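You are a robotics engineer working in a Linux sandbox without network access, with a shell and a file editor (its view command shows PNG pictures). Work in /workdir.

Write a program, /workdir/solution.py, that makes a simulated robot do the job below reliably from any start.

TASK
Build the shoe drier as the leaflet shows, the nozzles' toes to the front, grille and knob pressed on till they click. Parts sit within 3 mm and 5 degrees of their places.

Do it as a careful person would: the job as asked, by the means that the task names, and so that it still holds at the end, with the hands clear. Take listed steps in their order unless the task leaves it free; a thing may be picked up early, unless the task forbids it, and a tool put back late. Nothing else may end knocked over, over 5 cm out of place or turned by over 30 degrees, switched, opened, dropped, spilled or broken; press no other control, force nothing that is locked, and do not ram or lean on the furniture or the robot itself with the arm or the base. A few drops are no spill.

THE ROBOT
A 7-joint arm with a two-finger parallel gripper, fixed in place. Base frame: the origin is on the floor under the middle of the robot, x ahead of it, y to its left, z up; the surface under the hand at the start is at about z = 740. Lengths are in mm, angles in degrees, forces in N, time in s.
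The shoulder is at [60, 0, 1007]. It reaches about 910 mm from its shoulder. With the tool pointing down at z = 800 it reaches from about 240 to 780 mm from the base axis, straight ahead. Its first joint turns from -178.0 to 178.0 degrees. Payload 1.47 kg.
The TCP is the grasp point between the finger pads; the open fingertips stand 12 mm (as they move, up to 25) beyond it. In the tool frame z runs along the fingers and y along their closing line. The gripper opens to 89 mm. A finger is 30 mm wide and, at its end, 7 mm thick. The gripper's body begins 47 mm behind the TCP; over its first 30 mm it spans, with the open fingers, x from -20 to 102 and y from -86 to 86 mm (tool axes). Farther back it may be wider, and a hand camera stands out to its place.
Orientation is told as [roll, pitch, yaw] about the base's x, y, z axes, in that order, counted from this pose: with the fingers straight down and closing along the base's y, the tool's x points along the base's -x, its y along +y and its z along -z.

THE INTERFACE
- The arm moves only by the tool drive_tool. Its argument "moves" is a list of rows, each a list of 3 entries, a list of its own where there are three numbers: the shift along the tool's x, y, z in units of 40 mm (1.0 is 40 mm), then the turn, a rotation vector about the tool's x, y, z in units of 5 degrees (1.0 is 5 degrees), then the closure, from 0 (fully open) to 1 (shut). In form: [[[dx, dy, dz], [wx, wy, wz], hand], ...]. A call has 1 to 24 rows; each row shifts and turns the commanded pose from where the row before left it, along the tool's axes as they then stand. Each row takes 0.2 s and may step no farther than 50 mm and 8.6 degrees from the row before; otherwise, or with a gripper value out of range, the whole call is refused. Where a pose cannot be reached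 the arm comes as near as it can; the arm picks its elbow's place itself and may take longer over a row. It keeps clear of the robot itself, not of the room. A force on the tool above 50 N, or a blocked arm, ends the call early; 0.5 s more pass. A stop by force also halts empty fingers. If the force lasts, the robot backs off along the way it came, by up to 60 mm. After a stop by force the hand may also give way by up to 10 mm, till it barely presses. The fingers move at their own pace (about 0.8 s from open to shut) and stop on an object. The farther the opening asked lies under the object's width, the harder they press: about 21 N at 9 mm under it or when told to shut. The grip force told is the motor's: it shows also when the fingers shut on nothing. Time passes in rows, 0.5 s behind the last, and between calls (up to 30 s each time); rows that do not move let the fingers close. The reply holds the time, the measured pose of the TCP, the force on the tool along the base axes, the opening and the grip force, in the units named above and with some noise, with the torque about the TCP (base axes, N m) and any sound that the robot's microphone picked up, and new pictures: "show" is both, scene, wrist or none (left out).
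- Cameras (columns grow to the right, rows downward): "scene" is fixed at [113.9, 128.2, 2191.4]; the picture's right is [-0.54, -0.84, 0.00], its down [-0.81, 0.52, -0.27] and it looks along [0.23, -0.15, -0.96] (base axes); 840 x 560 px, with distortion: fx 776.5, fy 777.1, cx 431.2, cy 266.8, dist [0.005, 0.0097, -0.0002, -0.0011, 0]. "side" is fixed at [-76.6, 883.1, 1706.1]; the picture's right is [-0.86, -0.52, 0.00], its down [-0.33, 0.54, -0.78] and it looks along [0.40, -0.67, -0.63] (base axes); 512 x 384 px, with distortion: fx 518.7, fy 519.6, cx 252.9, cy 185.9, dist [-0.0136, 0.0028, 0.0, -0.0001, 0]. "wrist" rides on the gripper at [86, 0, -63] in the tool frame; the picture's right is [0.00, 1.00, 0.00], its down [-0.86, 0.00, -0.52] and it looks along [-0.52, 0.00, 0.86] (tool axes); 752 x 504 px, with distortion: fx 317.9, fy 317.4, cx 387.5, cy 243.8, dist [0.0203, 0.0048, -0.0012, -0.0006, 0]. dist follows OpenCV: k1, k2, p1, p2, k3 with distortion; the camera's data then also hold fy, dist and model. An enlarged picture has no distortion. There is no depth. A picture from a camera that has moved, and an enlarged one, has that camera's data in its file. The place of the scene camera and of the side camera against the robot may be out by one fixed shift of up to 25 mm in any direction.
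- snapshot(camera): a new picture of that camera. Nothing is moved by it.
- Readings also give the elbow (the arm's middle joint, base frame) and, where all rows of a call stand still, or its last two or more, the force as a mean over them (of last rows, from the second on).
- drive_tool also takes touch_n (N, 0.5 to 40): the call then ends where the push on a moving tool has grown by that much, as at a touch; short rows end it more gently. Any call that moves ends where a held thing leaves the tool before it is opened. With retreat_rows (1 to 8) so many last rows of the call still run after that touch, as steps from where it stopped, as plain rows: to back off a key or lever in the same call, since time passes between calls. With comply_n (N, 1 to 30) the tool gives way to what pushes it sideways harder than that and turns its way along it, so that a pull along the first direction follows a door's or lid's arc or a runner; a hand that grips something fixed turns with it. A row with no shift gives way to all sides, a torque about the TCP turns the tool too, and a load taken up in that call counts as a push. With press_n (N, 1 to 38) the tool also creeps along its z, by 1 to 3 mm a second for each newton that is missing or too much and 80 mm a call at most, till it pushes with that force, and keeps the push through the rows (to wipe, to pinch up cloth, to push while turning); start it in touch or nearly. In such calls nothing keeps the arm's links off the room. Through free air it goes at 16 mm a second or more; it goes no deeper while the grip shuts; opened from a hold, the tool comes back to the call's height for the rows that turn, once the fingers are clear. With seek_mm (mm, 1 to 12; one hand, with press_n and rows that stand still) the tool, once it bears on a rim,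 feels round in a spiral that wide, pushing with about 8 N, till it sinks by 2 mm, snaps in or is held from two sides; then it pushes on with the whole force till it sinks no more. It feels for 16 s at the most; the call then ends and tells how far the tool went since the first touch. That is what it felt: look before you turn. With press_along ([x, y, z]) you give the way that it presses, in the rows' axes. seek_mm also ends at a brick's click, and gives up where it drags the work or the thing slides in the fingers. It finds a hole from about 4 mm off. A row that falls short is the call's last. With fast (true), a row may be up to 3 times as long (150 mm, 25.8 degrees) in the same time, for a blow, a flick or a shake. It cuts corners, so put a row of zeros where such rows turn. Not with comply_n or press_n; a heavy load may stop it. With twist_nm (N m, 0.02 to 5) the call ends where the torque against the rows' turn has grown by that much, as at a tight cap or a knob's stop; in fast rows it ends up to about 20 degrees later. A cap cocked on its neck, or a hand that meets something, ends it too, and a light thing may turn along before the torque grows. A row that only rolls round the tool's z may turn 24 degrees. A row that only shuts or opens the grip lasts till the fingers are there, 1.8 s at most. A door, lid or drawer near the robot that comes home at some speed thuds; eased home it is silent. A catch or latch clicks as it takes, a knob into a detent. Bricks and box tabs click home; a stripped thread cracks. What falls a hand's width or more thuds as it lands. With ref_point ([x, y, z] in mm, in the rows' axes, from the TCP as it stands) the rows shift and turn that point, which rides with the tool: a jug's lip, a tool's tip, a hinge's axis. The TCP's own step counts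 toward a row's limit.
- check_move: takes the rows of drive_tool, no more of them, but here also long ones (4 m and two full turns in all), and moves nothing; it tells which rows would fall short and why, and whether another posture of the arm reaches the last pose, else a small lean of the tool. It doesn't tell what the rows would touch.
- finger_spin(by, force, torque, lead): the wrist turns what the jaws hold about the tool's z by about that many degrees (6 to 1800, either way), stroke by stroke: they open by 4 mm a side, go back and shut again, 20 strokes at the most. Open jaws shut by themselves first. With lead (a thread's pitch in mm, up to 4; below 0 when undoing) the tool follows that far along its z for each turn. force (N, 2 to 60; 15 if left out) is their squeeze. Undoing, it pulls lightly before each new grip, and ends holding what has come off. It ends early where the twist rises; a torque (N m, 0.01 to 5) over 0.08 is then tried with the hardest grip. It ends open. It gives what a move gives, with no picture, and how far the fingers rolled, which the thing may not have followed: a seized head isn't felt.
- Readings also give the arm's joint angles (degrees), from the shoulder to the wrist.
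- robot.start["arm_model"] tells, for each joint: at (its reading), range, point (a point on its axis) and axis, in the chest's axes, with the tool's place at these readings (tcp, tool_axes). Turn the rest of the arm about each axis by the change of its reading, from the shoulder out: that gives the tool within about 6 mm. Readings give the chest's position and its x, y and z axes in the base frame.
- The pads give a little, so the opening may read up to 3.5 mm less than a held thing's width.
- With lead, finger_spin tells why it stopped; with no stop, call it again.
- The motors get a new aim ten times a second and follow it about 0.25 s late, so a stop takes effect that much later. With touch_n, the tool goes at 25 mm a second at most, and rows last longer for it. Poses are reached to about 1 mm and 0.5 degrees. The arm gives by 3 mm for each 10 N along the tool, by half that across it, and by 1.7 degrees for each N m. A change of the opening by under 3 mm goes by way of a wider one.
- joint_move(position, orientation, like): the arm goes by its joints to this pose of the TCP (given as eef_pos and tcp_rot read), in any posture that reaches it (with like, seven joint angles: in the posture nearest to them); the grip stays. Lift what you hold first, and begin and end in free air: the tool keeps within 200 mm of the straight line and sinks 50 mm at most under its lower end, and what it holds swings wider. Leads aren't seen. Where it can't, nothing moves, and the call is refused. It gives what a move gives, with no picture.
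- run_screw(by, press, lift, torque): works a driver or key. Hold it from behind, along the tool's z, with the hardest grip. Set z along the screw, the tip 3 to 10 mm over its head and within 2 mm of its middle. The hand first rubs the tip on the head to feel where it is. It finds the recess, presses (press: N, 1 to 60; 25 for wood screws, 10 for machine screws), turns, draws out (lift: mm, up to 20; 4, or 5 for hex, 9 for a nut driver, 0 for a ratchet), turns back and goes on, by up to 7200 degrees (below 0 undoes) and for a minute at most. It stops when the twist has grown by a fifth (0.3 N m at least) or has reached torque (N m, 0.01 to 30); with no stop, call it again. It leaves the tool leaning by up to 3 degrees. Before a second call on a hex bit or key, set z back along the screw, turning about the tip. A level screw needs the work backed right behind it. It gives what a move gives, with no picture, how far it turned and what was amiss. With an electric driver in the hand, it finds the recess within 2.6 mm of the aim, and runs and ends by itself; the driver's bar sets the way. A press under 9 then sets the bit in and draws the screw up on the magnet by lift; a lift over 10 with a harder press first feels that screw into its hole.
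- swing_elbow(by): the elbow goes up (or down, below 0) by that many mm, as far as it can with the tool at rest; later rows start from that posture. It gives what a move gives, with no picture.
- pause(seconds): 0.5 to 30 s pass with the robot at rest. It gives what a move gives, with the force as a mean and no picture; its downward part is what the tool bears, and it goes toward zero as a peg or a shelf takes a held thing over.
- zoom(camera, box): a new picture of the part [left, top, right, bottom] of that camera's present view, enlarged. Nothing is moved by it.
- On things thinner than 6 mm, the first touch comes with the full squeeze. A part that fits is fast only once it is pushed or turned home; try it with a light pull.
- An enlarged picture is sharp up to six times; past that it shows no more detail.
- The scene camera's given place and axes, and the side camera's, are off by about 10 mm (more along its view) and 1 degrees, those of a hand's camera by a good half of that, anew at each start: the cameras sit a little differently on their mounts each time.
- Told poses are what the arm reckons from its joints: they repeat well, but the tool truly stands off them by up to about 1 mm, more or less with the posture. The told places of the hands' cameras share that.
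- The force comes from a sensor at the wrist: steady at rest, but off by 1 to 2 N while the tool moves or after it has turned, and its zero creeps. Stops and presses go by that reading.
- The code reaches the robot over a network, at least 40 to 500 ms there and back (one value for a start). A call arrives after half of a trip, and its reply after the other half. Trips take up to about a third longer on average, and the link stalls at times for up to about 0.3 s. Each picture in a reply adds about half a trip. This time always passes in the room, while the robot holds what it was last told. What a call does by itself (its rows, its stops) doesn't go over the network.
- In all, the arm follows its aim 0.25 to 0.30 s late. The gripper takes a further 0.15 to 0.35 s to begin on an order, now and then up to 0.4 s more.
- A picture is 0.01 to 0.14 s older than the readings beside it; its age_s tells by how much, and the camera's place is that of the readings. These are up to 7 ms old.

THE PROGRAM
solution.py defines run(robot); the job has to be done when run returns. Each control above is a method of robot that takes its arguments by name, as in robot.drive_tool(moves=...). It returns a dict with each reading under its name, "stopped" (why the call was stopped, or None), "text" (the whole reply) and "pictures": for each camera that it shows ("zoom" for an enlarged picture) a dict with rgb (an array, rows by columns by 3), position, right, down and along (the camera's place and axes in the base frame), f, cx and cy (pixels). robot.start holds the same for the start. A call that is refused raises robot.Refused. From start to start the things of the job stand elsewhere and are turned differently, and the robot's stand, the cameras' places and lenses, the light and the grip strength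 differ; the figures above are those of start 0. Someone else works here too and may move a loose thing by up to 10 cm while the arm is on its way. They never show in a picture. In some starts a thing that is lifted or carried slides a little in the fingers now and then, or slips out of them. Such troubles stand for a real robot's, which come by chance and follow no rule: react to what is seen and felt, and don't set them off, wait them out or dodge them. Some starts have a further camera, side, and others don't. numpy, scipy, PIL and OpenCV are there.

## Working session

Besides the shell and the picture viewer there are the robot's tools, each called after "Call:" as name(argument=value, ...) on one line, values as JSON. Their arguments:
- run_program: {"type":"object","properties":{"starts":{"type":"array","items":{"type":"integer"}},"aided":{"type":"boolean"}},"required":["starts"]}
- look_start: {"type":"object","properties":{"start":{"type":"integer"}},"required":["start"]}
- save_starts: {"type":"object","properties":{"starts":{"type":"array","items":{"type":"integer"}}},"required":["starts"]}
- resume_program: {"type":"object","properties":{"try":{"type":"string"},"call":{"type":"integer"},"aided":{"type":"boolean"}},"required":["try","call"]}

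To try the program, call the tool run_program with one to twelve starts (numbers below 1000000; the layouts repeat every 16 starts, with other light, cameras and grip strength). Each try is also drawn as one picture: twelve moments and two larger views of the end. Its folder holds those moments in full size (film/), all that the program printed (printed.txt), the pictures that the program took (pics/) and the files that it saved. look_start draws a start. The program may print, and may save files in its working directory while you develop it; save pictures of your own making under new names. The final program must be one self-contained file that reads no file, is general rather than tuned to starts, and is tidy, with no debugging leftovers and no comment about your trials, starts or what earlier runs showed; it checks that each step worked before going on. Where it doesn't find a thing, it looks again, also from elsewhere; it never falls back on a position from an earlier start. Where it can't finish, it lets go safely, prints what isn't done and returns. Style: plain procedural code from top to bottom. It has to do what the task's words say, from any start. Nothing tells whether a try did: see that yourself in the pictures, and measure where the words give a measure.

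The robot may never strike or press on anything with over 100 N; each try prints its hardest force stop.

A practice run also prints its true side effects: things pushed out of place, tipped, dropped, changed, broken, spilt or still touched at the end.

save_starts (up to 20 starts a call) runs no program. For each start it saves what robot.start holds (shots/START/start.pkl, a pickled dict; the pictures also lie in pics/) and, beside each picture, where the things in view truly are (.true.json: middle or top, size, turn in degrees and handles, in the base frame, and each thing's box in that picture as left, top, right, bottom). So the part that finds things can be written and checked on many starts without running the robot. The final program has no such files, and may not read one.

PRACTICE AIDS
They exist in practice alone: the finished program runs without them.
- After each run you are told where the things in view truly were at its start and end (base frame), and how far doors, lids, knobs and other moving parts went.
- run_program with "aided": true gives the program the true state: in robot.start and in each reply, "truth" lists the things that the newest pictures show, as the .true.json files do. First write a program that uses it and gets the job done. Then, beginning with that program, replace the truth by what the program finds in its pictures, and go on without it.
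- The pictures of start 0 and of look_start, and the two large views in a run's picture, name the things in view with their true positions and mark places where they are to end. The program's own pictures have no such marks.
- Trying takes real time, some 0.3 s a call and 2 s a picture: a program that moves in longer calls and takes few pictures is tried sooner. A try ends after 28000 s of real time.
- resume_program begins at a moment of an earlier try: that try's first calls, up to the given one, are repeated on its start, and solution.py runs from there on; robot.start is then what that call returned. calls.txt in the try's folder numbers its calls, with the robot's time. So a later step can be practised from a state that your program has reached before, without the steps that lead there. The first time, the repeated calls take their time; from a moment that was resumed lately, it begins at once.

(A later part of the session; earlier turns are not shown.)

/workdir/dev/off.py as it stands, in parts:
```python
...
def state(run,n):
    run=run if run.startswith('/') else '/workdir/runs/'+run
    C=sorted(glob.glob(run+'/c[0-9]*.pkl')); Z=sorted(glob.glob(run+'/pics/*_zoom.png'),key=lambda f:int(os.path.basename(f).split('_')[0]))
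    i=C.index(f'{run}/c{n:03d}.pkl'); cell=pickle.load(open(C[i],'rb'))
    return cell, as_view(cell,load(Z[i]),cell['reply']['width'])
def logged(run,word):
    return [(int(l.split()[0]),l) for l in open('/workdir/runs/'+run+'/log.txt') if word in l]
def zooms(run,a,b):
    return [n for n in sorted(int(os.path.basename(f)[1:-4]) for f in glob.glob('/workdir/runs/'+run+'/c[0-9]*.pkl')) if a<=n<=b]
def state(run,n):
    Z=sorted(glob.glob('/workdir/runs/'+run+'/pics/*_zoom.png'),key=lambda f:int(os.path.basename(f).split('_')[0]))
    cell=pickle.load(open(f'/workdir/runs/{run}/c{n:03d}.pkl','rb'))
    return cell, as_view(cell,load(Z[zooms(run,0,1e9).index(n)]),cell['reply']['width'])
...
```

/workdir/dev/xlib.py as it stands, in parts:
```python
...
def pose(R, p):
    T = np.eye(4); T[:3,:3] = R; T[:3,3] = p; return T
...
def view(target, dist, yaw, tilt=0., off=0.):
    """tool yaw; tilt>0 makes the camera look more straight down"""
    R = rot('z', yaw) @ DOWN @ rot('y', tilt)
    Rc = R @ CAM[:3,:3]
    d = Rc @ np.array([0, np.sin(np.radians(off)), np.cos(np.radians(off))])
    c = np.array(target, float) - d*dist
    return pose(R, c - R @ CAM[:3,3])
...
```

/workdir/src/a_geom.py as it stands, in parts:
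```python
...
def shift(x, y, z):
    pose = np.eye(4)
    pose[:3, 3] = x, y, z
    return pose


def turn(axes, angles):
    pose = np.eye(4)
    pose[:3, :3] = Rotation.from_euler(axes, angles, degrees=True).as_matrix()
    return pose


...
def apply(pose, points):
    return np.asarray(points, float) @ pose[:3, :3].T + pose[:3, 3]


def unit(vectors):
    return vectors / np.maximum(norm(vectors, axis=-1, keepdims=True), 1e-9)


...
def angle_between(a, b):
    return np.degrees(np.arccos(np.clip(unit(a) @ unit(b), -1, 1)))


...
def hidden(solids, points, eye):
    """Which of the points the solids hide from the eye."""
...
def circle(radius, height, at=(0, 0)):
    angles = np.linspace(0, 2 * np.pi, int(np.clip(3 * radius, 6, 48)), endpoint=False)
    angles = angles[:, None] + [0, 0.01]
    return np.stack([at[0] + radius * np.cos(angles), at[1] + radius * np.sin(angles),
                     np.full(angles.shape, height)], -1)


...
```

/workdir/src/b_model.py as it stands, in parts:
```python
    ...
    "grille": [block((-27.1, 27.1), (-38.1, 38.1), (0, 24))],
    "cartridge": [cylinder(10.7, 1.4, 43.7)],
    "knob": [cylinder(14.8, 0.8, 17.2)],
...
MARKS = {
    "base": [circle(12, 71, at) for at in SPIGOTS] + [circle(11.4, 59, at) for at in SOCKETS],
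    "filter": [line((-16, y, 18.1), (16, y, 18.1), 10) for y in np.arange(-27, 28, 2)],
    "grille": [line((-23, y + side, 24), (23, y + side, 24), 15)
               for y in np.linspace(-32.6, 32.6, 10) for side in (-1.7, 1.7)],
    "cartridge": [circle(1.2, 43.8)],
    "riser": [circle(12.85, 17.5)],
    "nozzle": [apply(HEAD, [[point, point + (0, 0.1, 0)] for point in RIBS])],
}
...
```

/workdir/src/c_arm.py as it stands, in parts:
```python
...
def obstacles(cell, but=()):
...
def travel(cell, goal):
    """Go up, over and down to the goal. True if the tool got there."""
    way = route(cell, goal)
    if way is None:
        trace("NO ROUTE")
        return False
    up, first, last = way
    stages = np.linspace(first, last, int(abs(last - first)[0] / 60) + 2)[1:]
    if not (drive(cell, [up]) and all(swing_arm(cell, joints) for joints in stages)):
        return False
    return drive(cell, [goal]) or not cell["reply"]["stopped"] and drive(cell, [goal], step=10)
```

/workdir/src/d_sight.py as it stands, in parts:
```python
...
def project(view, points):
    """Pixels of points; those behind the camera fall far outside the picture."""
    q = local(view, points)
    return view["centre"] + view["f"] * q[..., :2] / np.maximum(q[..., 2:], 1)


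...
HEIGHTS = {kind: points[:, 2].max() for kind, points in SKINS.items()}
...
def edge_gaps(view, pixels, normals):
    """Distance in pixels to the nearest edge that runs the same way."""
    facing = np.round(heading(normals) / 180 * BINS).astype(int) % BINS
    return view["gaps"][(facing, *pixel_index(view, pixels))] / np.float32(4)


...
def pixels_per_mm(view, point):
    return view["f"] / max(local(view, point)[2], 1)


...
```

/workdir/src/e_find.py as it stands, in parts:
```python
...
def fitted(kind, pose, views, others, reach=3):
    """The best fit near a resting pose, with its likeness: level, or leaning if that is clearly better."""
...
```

```bash
cd /workdir; python - <<'E'
p='src/c_arm.py'
s=open(p).read()
s=s.replace('''    stages = np.linspace(first, last, int(abs(last - first)[0] / 60) + 2)[1:]
''','''    # Short stages keep the arm on the path that was checked.
    stages = np.linspace(first, last, int(np.abs(last - first)[:6].max() / 55) + 2)[1:]
''')
open(p,'w').write(s)
p='src/b_model.py'
s=open(p).read()
s=s.replace('''    "cartridge": [circle(1.2, 43.8)],
''','''    "cartridge": [circle(1.2, 43.8)],
    "knob": [circle(3, 0.7)],
''')
open(p,'w').write(s)
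E
cd dev; cat > t37.py <<'E'
from off import *
def marks_share(kind,pose,view,others):
    flip=shift(0,0,HEIGHTS[kind])@turn('x',180); marks=np.concatenate(MARKS[kind]); eye=view['pose'][:3,3]
    i=int(np.argmin([norm(apply(p,marks[:,0].mean(0))-eye) for p in (pose,pose@flip)])); p=(pose,pose@flip)[i]
    score,seen=fitted(kind,p,[view],others,2)
    px=project(view,apply(seen,marks)); n=unit(px[:,1]-px[:,0])@[[0,1],[-1,0]]
    g=edge_gaps(view,px[:,0],n)/pixels_per_mm(view,seen[:3,3]); vis=~hidden(view['fingers']+others,apply(seen,marks[:,0]),eye)
    a=angle_between(eye-apply(seen,marks[:,0].mean(0)),seen[:3,2]); a=min(a,180-a)
    return 'plain' if i else 'MARKED',round(a),round(score,2),vis.mean().round(1),[float((g[vis]<s).mean().round(2)) if vis.any() else -1 for s in(.5,.8,1.2)]
for run in sys.argv[1:]:
    for n,l in logged(run,' see '):
        kind=l.split()[3]
        if kind not in('filter','grille','knob','cartridge') or float(l.split()[4])<.5: continue
        cell,v=state(run,n); part=min([p for p in cell['parts'] if p['kind']==kind],key=lambda p:norm((p['pose']-cell['tool'])[:3,3]))
        print(run,n,kind,*marks_share(kind,part['pose'],v,obstacles(cell,[part])))
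        if run[:3] in('021','022') and (n+12 in dict(logged(run,' views ')) or n+13 in dict(logged(run,' views '))):
            for m in zooms(run,n+1,n+13):
                c,v=state(run,m); p=min([p for p in c['parts'] if p['kind']==kind],key=lambda p:norm((p['pose']-part['pose'])[:3,3]))
                print(run,m,kind,*marks_share(kind,p['pose'],v,obstacles(c,[p])),'round')
E
export OMP_NUM_THREADS=1; python t37.py 021_start25 | awk '$5<70' & python t37.py $(cd ../runs; ls -d 018_* 019_*) > d2.txt; wait; python - <<'E'
import re,collections,numpy as np
D=collections.defaultdict(list)
for l in open('d2.txt'):
    w=l.split(); D[w[2],w[3]].append(eval(l[l.index('['):l.index(']')+1]))
for k,v in D.items(): print(k,len(v)); print(np.percentile(v,[0,3,10,50,90,97,100],axis=0).T.round(2))
E
```

```text
021_start25 71 cartridge MARKED 69 0.89 1.0 [0.5, 0.83, 0.83]
021_start25 104 knob plain 7 0.93 1.0 [0.0, 0.0, 0.0]
021_start25 120 knob plain 34 0.91 1.0 [0.0, 0.0, 0.0]
021_start25 128 knob plain 58 0.84 1.0 [0.0, 0.0, 0.0] round
021_start25 132 knob MARKED 64 0.83 1.0 [1.0, 1.0, 1.0] round
021_start25 159 knob plain 61 0.85 1.0 [0.0, 0.0, 0.0] round
021_start25 167 knob MARKED 34 0.87 1.0 [0.78, 1.0, 1.0]
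021_start25 182 knob MARKED 6 0.88 1.0 [1.0, 1.0, 1.0]
021_start25 186 knob MARKED 31 0.85 1.0 [0.89, 1.0, 1.0] round
021_start25 190 knob MARKED 23 0.85 1.0 [1.0, 1.0, 1.0] round
021_start25 194 knob MARKED 30 0.87 1.0 [1.0, 1.0, 1.0] round
021_start25 198 knob MARKED 30 0.82 1.0 [1.0, 1.0, 1.0]
021_start25 213 knob MARKED 31 0.87 1.0 [1.0, 1.0, 1.0]
021_start25 217 knob MARKED 26 0.94 1.0 [1.0, 1.0, 1.0] round
021_start25 222 knob MARKED 27 0.94 1.0 [1.0, 1.0, 1.0] round
021_start25 226 knob MARKED 30 0.94 1.0 [1.0, 1.0, 1.0] round
021_start25 231 filter MARKED 6 0.88 1.0 [1.0, 1.0, 1.0]
021_start25 247 filter MARKED 31 0.97 1.0 [0.99, 1.0, 1.0]
021_start25 259 filter plain 66 0.55 1.0 [0.0, 0.01, 0.05] round
021_start25 263 filter MARKED 57 0.91 1.0 [1.0, 1.0, 1.0]
021_start25 278 filter MARKED 57 0.98 1.0 [0.99, 1.0, 1.0]
021_start25 282 filter plain 61 0.51 1.0 [0.0, 0.0, 0.04] round
021_start25 309 filter plain 54 0.43 1.0 [0.0, 0.0, 0.01]
021_start25 313 filter plain 31 0.57 1.0 [0.0, 0.0, 0.0] round
021_start25 317 filter plain 29 0.55 1.0 [0.0, 0.0, 0.0] round
021_start25 321 filter plain 30 0.52 1.0 [0.0, 0.0, 0.0] round
021_start25 326 grille MARKED 3 0.97 1.0 [0.72, 1.0, 1.0]
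021_start25 341 grille MARKED 24 0.94 1.0 [0.63, 0.93, 0.93]
021_start25 350 grille MARKED 68 0.96 1.0 [0.9, 1.0, 1.0] round
021_start25 354 grille plain 64 0.82 1.0 [0.28, 0.38, 0.42] round
021_start25 358 grille plain 32 0.82 1.0 [0.33, 0.5, 0.55]
021_start25 374 grille plain 5 0.8 1.0 [0.48, 0.55, 0.73]
021_start25 378 grille plain 32 0.83 1.0 [0.4, 0.43, 0.63] round
021_start25 382 grille plain 29 0.82 1.0 [0.38, 0.55, 0.85] round
021_start25 386 grille plain 31 0.8 1.0 [0.4, 0.52, 0.77] round
('filter', 'MARKED') 51
[[0.   1.   1.   1.   1.   1.   1.  ]
 [0.   1.   1.   1.   1.   1.   1.  ]
 [0.04 1.   1.   1.   1.   1.   1.  ]]
('grille', 'MARKED') 49
[[0.87 0.88 0.9  0.97 1.   1.   1.  ]
 [0.93 0.97 0.97 1.   1.   1.   1.  ]
 [0.93 0.97 0.97 1.   1.   1.   1.  ]]
('cartridge', 'MARKED') 96
[[0.67 0.83 0.92 1.   1.   1.   1.  ]
 [1.   1.   1.   1.   1.   1.   1.  ]
 [1.   1.   1.   1.   1.   1.   1.  ]]
('knob', 'plain') 49
[[0. 0. 0. 0. 0. 0. 0.]
 [0. 0. 0. 0. 0. 0. 0.]
 [0. 0. 0. 0. 0. 0. 0.]]Traceback (most recent call last):
  File "/workdir/dev/t37.py", line 18, in <module>
    c,v=state(run,m); p=min([p for p in c['parts'] if p['kind']==kind],key=lambda p:norm((p['pose']-part['pose'])[:3,3]))
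                        ~~~^^^^^^^^^^^^^^^^^^^^^^^^^^^^^^^^^^^^^^^^^^^^^^^^^^^^^^^^^^^^^^^^^^^^^^^^^^^^^^^^^^^^^^^^^^^^^^
ValueError: min() iterable argument is empty
```

```bash
cd /workdir; ls; ls src dev; wc -l src/*; cat src/a_geom* src/b_model*
```

```text
dev
pics
runs
shots
solution.py
src
src_019
start0
v
dev:
a.txt
b.txt
build.sh
cal.pkl
cal2.pkl
cell0.pkl
cell1.pkl
cell10.pkl
cell11.pkl
cell12.pkl
cell13.pkl
cell14.pkl
cell15.pkl
cell2.pkl
cell3.pkl
cell4.pkl
cell5.pkl
cell6.pkl
cell7.pkl
cell8.pkl
cell9.pkl
cell_ud.pkl
d1.txt
d2.txt
drops
e1.py
e2.py
e3.py
exp_holds.py
lg.sh
m1.py
m2.py
m3.py
m4.py
m5.py
m6.py
m7.py
m8.py
m9.py
meas.py
mo.py
mont.py
o1.png
o_cartridge.png
o_knob.png
o_nozzle.png
o_riser.png
off.py
rep.py
resume.py
slides.py
sum.sh
t1.py
t10.py
t11.py
t12.py
t13.py
t14.py
t15.py
t16.py
t17.py
t18.py
t19.py
t2.py
t20.py
t21.py
t22.py
t23.py
t24.py
t25.py
t26.py
t27.py
t28.py
t29.py
t3.py
t30.py
t31.py
t32.py
t33.py
t34.py
t35.py
t36.py
t37.py
t4.py
t5.py
t6.py
t7.py
t8.py
t9.py
tail.py
util.py
x1.py
x2.py
x3.py
xlib.py

src:
a_geom.py
b_model.py
c_arm.py
d_sight.py
e_find.py
f_plan.py
g_act.py
  205 src/a_geom.py
  102 src/b_model.py
  180 src/c_arm.py
  343 src/d_sight.py
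  231 src/e_find.py
  234 src/f_plan.py
  381 src/g_act.py
 1676 total
"""Build the shoe drier in the leaflet's order, by sight and by touch.

Lengths are in mm, angles in degrees and forces in N; a pose is a 4 x 4 matrix.
"""
import itertools
import re

import cv2
import numpy as np
from numpy.linalg import inv, norm
from scipy.optimize import least_squares
from scipy.spatial import KDTree
from scipy.spatial.transform import Rotation


# ---------------------------------------------------------------- poses

def shift(x, y, z):
    pose = np.eye(4)
    pose[:3, 3] = x, y, z
    return pose


def turn(axes, angles):
    pose = np.eye(4)
    pose[:3, :3] = Rotation.from_euler(axes, angles, degrees=True).as_matrix()
    return pose


def spin(vector):
    pose = np.eye(4)
    pose[:3, :3] = Rotation.from_rotvec(vector, degrees=True).as_matrix()
    return pose


def spin_of(pose):
    return Rotation.from_matrix(pose[..., :3, :3]).as_rotvec(degrees=True)


def moved_to(pose, point):
    return shift(*(point - pose[:3, 3])) @ pose


def close(a, b, mm, degrees):
    change = inv(a) @ b
    return (norm(change[..., :3, 3], axis=-1) < mm) & (norm(spin_of(change), axis=-1) < degrees)


def apply(pose, points):
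    return np.asarray(points, float) @ pose[:3, :3].T + pose[:3, 3]


def unit(vectors):
    return vectors / np.maximum(norm(vectors, axis=-1, keepdims=True), 1e-9)


def heading(vector):
    return np.degrees(np.arctan2(vector[..., 1], vector[..., 0]))


def wrapped(angle):
    return (angle + 180) % 360 - 180


def angle_between(a, b):
    return np.degrees(np.arccos(np.clip(unit(a) @ unit(b), -1, 1)))


def swing(a, b):
    """The shortest turn that takes direction a to direction b."""
    return spin(unit(np.cross(a, b)) * angle_between(a, b))


def grid(*axes):
    return np.stack(np.meshgrid(*axes, indexing="ij"), -1).astype(float)


# ---------------------------------------------------------------- solids

# A solid's form lists the groups of axes in which it is round.
BOX, ROUND, EGG = ([0], [1], [2]), ([0, 1], [2]), ([0, 1, 2],)


def solid(form, pose, half, bore=0):
    return {"form": form, "pose": pose, "half": np.array(half, float), "bore": bore}


def cylinder(radius, low, high, bore=0, at=(0, 0)):
    return solid(ROUND, shift(*at, (low + high) / 2), (radius, radius, (high - low) / 2), bore)


def block(xs, ys, zs):
    ends = np.array([xs, ys, zs], float)
    return solid(BOX, shift(*ends.mean(1)), np.ptp(ends, axis=1) / 2)


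def placed(pose, solids):
    return [dict(body, pose=pose @ body["pose"]) for body in solids]


def local(body, points):
    return (points - body["pose"][:3, 3]) @ body["pose"][:3, :3]


def distance(solids, points, within=1e4):
    """Distance of each point from the nearest solid (negative inside), up to `within`."""
    nearest = np.full(points.shape[:-1], float(within))
    flat = points.reshape(-1, 3)
    low, high = flat.min(0, initial=1e6) - within, flat.max(0, initial=-1e6) + within
    for body in solids:
        middle, extent = body["pose"][:3, 3], np.abs(body["pose"][:3, :3]) @ body["half"]
        if (middle + extent < low).any() or (middle - extent > high).any():
            continue
        q, half = local(body, points), body["half"]
        if body["form"] == EGG:
            scale = norm(q / half, axis=-1) + 1e-9
            gap = scale * (scale - 1) / (norm(q / half ** 2, axis=-1) + 1e-9)
        else:
            gaps = np.array([norm(q[..., axes], axis=-1) - half[axes[0]] for axes in body["form"]])
            if body["bore"]:
                gaps[0] = np.maximum(gaps[0], body["bore"] - half[0] - gaps[0])
            gap = norm(np.maximum(gaps, 0), axis=0) + np.minimum(gaps.max(0), 0)
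        nearest = np.minimum(nearest, gap)
    return nearest


def passage(start, way):
    """Where lines enter and leave the unit ball."""
    a, b = (way * way).sum(-1) + 1e-12, (start * way).sum(-1)
    root = np.sqrt(np.maximum(b * b - a * ((start * start).sum(-1) - 1), 0))
    return (-b - root) / a, (-b + root) / a


def crossing(body, points, ends):
    """Where the lines from the points to their ends enter and leave a solid, its bore included."""
    start, half = local(body, points), body["half"] - 0.2
    way = local(body, ends) - start
    spans = np.array([passage(start[..., axes] / half[axes], way[..., axes] / half[axes])
                      for axes in body["form"]])
    return np.maximum(spans[:, 0].max(0), 0), np.minimum(spans[:, 1].min(0), 1)


def hidden(solids, points, eye):
    """Which of the points the solids hide from the eye."""
    covered = np.zeros(len(points), bool)
    for body in solids:
        first, last = crossing(body, points, eye)
        through = last > first
        if body["bore"]:
            start, end = (local(body, at)[..., :2] / (body["bore"] + 0.2) for at in (points, eye))
            enter, leave = passage(start, end - start)
            through &= (first < enter) | (last > leave)
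        covered |= through
    return covered


# An edge is an array of points, each paired with a second one a little farther along it.

def circle(radius, height, at=(0, 0)):
    angles = np.linspace(0, 2 * np.pi, int(np.clip(3 * radius, 6, 48)), endpoint=False)
    angles = angles[:, None] + [0, 0.01]
    return np.stack([at[0] + radius * np.cos(angles), at[1] + radius * np.sin(angles),
                     np.full(angles.shape, height)], -1)


def line(a, b, step=3):
    a, b = np.array(a, float), np.array(b, float)
    count = int(np.clip(norm(b - a) / step, 2, 30))
    along = (np.arange(count)[:, None] + [0.5, 0.55]) / count
    return a + along[..., None] * (b - a)


def edges_of(body, eye):
    """The creases of a solid, and its contour as seen from the eye."""
    half, eye = body["half"], local(body, eye)
    if body["form"] == BOX:
        corners = np.array(list(itertools.product((-1, 1), repeat=3)))
        edges = [line(a * half, b * half) for a, b in itertools.combinations(corners, 2)
                 if (a != b).sum() == 1]
    elif body["form"] == ROUND:
        edges = [circle(radius, z) for radius in (half[0], body["bore"]) if radius
                 for z in (-half[2], half[2])]
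        if norm(eye[:2]) > half[0]:
            aside = np.arccos(half[0] / norm(eye[:2]))
            for angle in np.arctan2(eye[1], eye[0]) + np.array([-aside, aside]):
                x, y = half[0] * np.cos(angle), half[0] * np.sin(angle)
                edges.append(line((x, y, -half[2]), (x, y, half[2])))
    else:
        near = min(1 / norm(eye / half), 0.9)
        rim = circle(20 * np.sqrt(1 - near ** 2), 20 * near) / 20
        edges = [apply(swing(np.array([0, 0, 1.0]), eye / half), rim) * half]
    return apply(body["pose"], np.concatenate(edges))


def skin(solids, step):
    """Points spread over the surfaces of the solids."""
    points = []
    for body in solids:
        cube = grid(*[np.linspace(-1, 1, int(np.ceil(2 * half / step)) + 1) for half in body["half"]])
        cube = cube[np.abs(cube).max(-1) == 1]
        for axes in body["form"]:
            cube[:, axes] = unit(cube[:, axes]) * np.abs(cube[:, axes]).max(1, keepdims=True)
        cube *= body["half"]
        points.append(apply(body["pose"], cube[norm(cube[:, :2], axis=1) >= body["bore"]]))
    return np.concatenate(points)


# ---------------------------------------------------------------- the kit and the bench

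UP = np.array([0, 0, 1.0])

# A part's frame lies in the middle of its foot with z up; a nozzle's toe points along x.
# The base's frame has x to its back and y to its left.
PLUG = [cylinder(15.25, 3.5, 15), cylinder(13.25, 0, 3.5)]
HEAD = shift(12.15, 0, 49.1) @ turn("y", -21.1)
RIBS = [np.array([x + side, y, 13.4 * np.sqrt(1 - ((x + side) / 38) ** 2) - 0.12 * abs(y)])
        for x in (-12.8, -4.9, 3.3, 11.8, 20.1) for side in (-1.1, 1.1) for y in (-4, 0, 4)]
SPIGOTS = [(x, y) for x in (45, -45) for y in (110, -110)]
SOCKETS = [(-36, 46), (-36, -46)]
SHAFT, WELL = (-46, 0), (42, 0)

SHAPES = {
    "base": [block((-85, 85), (-150, 150), (0, 45)), cylinder(2.5, 45, 57, at=SHAFT)]
    + [cylinder(20.4, 45, 53, at=at) for at in SPIGOTS]
    + [cylinder(15.2, 53, 69, at=at) for at in SPIGOTS]
    + [cylinder(14.8, 45, 59, 11.5, at) for at in SOCKETS]
    + [block((18.5, 65.5), (side * 32, side * 34.5), (45, 51)) for side in (-1, 1)]
    + [block((42 + side * 21, 42 + side * 23.5), (-32, 32), (45, 51)) for side in (-1, 1)],
    "filter": [block((-19.6, 19.6), (-30.6, 30.6), (0.4, 17.6))],
    "grille": [block((-27.1, 27.1), (-38.1, 38.1), (0, 24))],
    "cartridge": [cylinder(10.7, 1.4, 43.7)],
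    "knob": [cylinder(14.8, 0.8, 17.2)],
    "collar": [cylinder(27, 0, 16, 21)],
    "air tube": [cylinder(18, 0, 85, 15.85)],
    "riser": [cylinder(18, 15, 65, 15.85), *PLUG],
    "nozzle": [cylinder(18, 15, 39), solid(EGG, HEAD, (38.1, 18.9, 13.05)), *PLUG],
}

# Edges that show on a part besides those of its solids.
MARKS = {
    "base": [circle(12, 71, at) for at in SPIGOTS] + [circle(11.4, 59, at) for at in SOCKETS],
    "filter": [line((-16, y, 18.1), (16, y, 18.1), 10) for y in np.arange(-27, 28, 2)],
    "grille": [line((-23, y + side, 24), (23, y + side, 24), 15)
               for y in np.linspace(-32.6, 32.6, 10) for side in (-1.7, 1.7)],
    "cartridge": [circle(1.2, 43.8)],
    "knob": [circle(3, 0.7)],
    "riser": [circle(12.85, 17.5)],
    "nozzle": [apply(HEAD, [[point, point + (0, 0.1, 0)] for point in RIBS])],
}


def seat(kind, at, height, depth, yaw=0):
    """Where a part belongs on the base, and how far it slides in or on to get there."""
    return {"kind": kind, "pose": shift(*at, height) @ turn("z", yaw), "depth": depth}


# The leaflet's steps in their order. The risers go on the two back tubes.
SEATS = ([seat("filter", WELL, 45, 6), seat("grille", WELL, 45, 18)]
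         + [seat("cartridge", at, 45, 14) for at in SOCKETS] + [seat("knob", SHAFT, 45, 12)]
         + [seat("collar", at, 45, 26) for at in SPIGOTS]
         + [seat("air tube", at, 53, 18) for at in SPIGOTS]
         + [seat("riser", at, 123, 15) for at in SPIGOTS[:2]]
         + [seat("nozzle", at, 123, 15, 180) for at in SPIGOTS[2:]]
         + [seat("nozzle", at, 173, 15, 180) for at in SPIGOTS[:2]])
CLICKING = ("grille", "knob")

# The bench, in the frame of the base.
HOLDERS = [(x, y) for x in (-23.5, -138.5) for y in (-225, -335)]
MAT = block((-226, 116), (-409, 409), (-10, 0))
TABLE = [block((-254, 530), (-600, 488), (-60, -10)), block((-254, 124), (-600, 600), (-60, -10))]
SHELF = block((133, 560), (496, 1400), (-750, 1200))
BENCH = [MAT, *TABLE, SHELF] + [cylinder(21, 0, 16, 16.3, at) for at in HOLDERS]

# The leaflet's frame lies in the middle of its lower edge, with x up the page.
LEAFLET = [block((0, 305), (-212, 212), (-6, 2))]


# ---------------------------------------------------------------- the hand

FULL_WIDTH = 89
POINTING_DOWN = np.diag([-1.0, 1, -1, 1])
CAMERA = shift(86, 0, -63) @ turn("y", -31.1) @ turn("z", 90)

# The hand may cover the foot of the picture. This is that strip, in the camera's frame.
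HOOD = [block((-40, 40), (13.5, 30), (19, 20))]


def fingertip(width):
    """How far the fingertips stand beyond the TCP; they swing on links 55 mm long."""
    return np.sqrt(55 ** 2 - (width / 2 - 9) ** 2) - 29.7


def finger_solids(width):
    tip, y = fingertip(width), width / 2
    lean = np.degrees(np.arcsin((y - 9) / 55))
    finger = [block((-15.5, 15.5), (y, y + 7), (tip - 40, tip)),
              block((-15.5, 15.5), (y + 2, y + 12), (tip - 40, tip - 17)),
              block((-17, 17), (y + 3, y + 19), (tip - 54, tip - 38)),
              block((-15, 15), (y + 10, y + 34), (tip - 69, tip - 50)),
              solid(BOX, shift(0, 28, -83) @ turn("x", -lean) @ shift(0, 0, 22), (17, 16, 26))]
    return finger + placed(turn("z", 180), finger)


def body_solids():
    return [block((-20, 20), (-50, 50), (-100, -66)), block((-38, 38), (-50, 50), (-150, -85)),
            solid(BOX, CAMERA @ shift(0, 0, -10), (24, 22, 16)),
            solid(BOX, shift(62, 0, -112) @ turn("y", 42), (8, 12, 45))]
```

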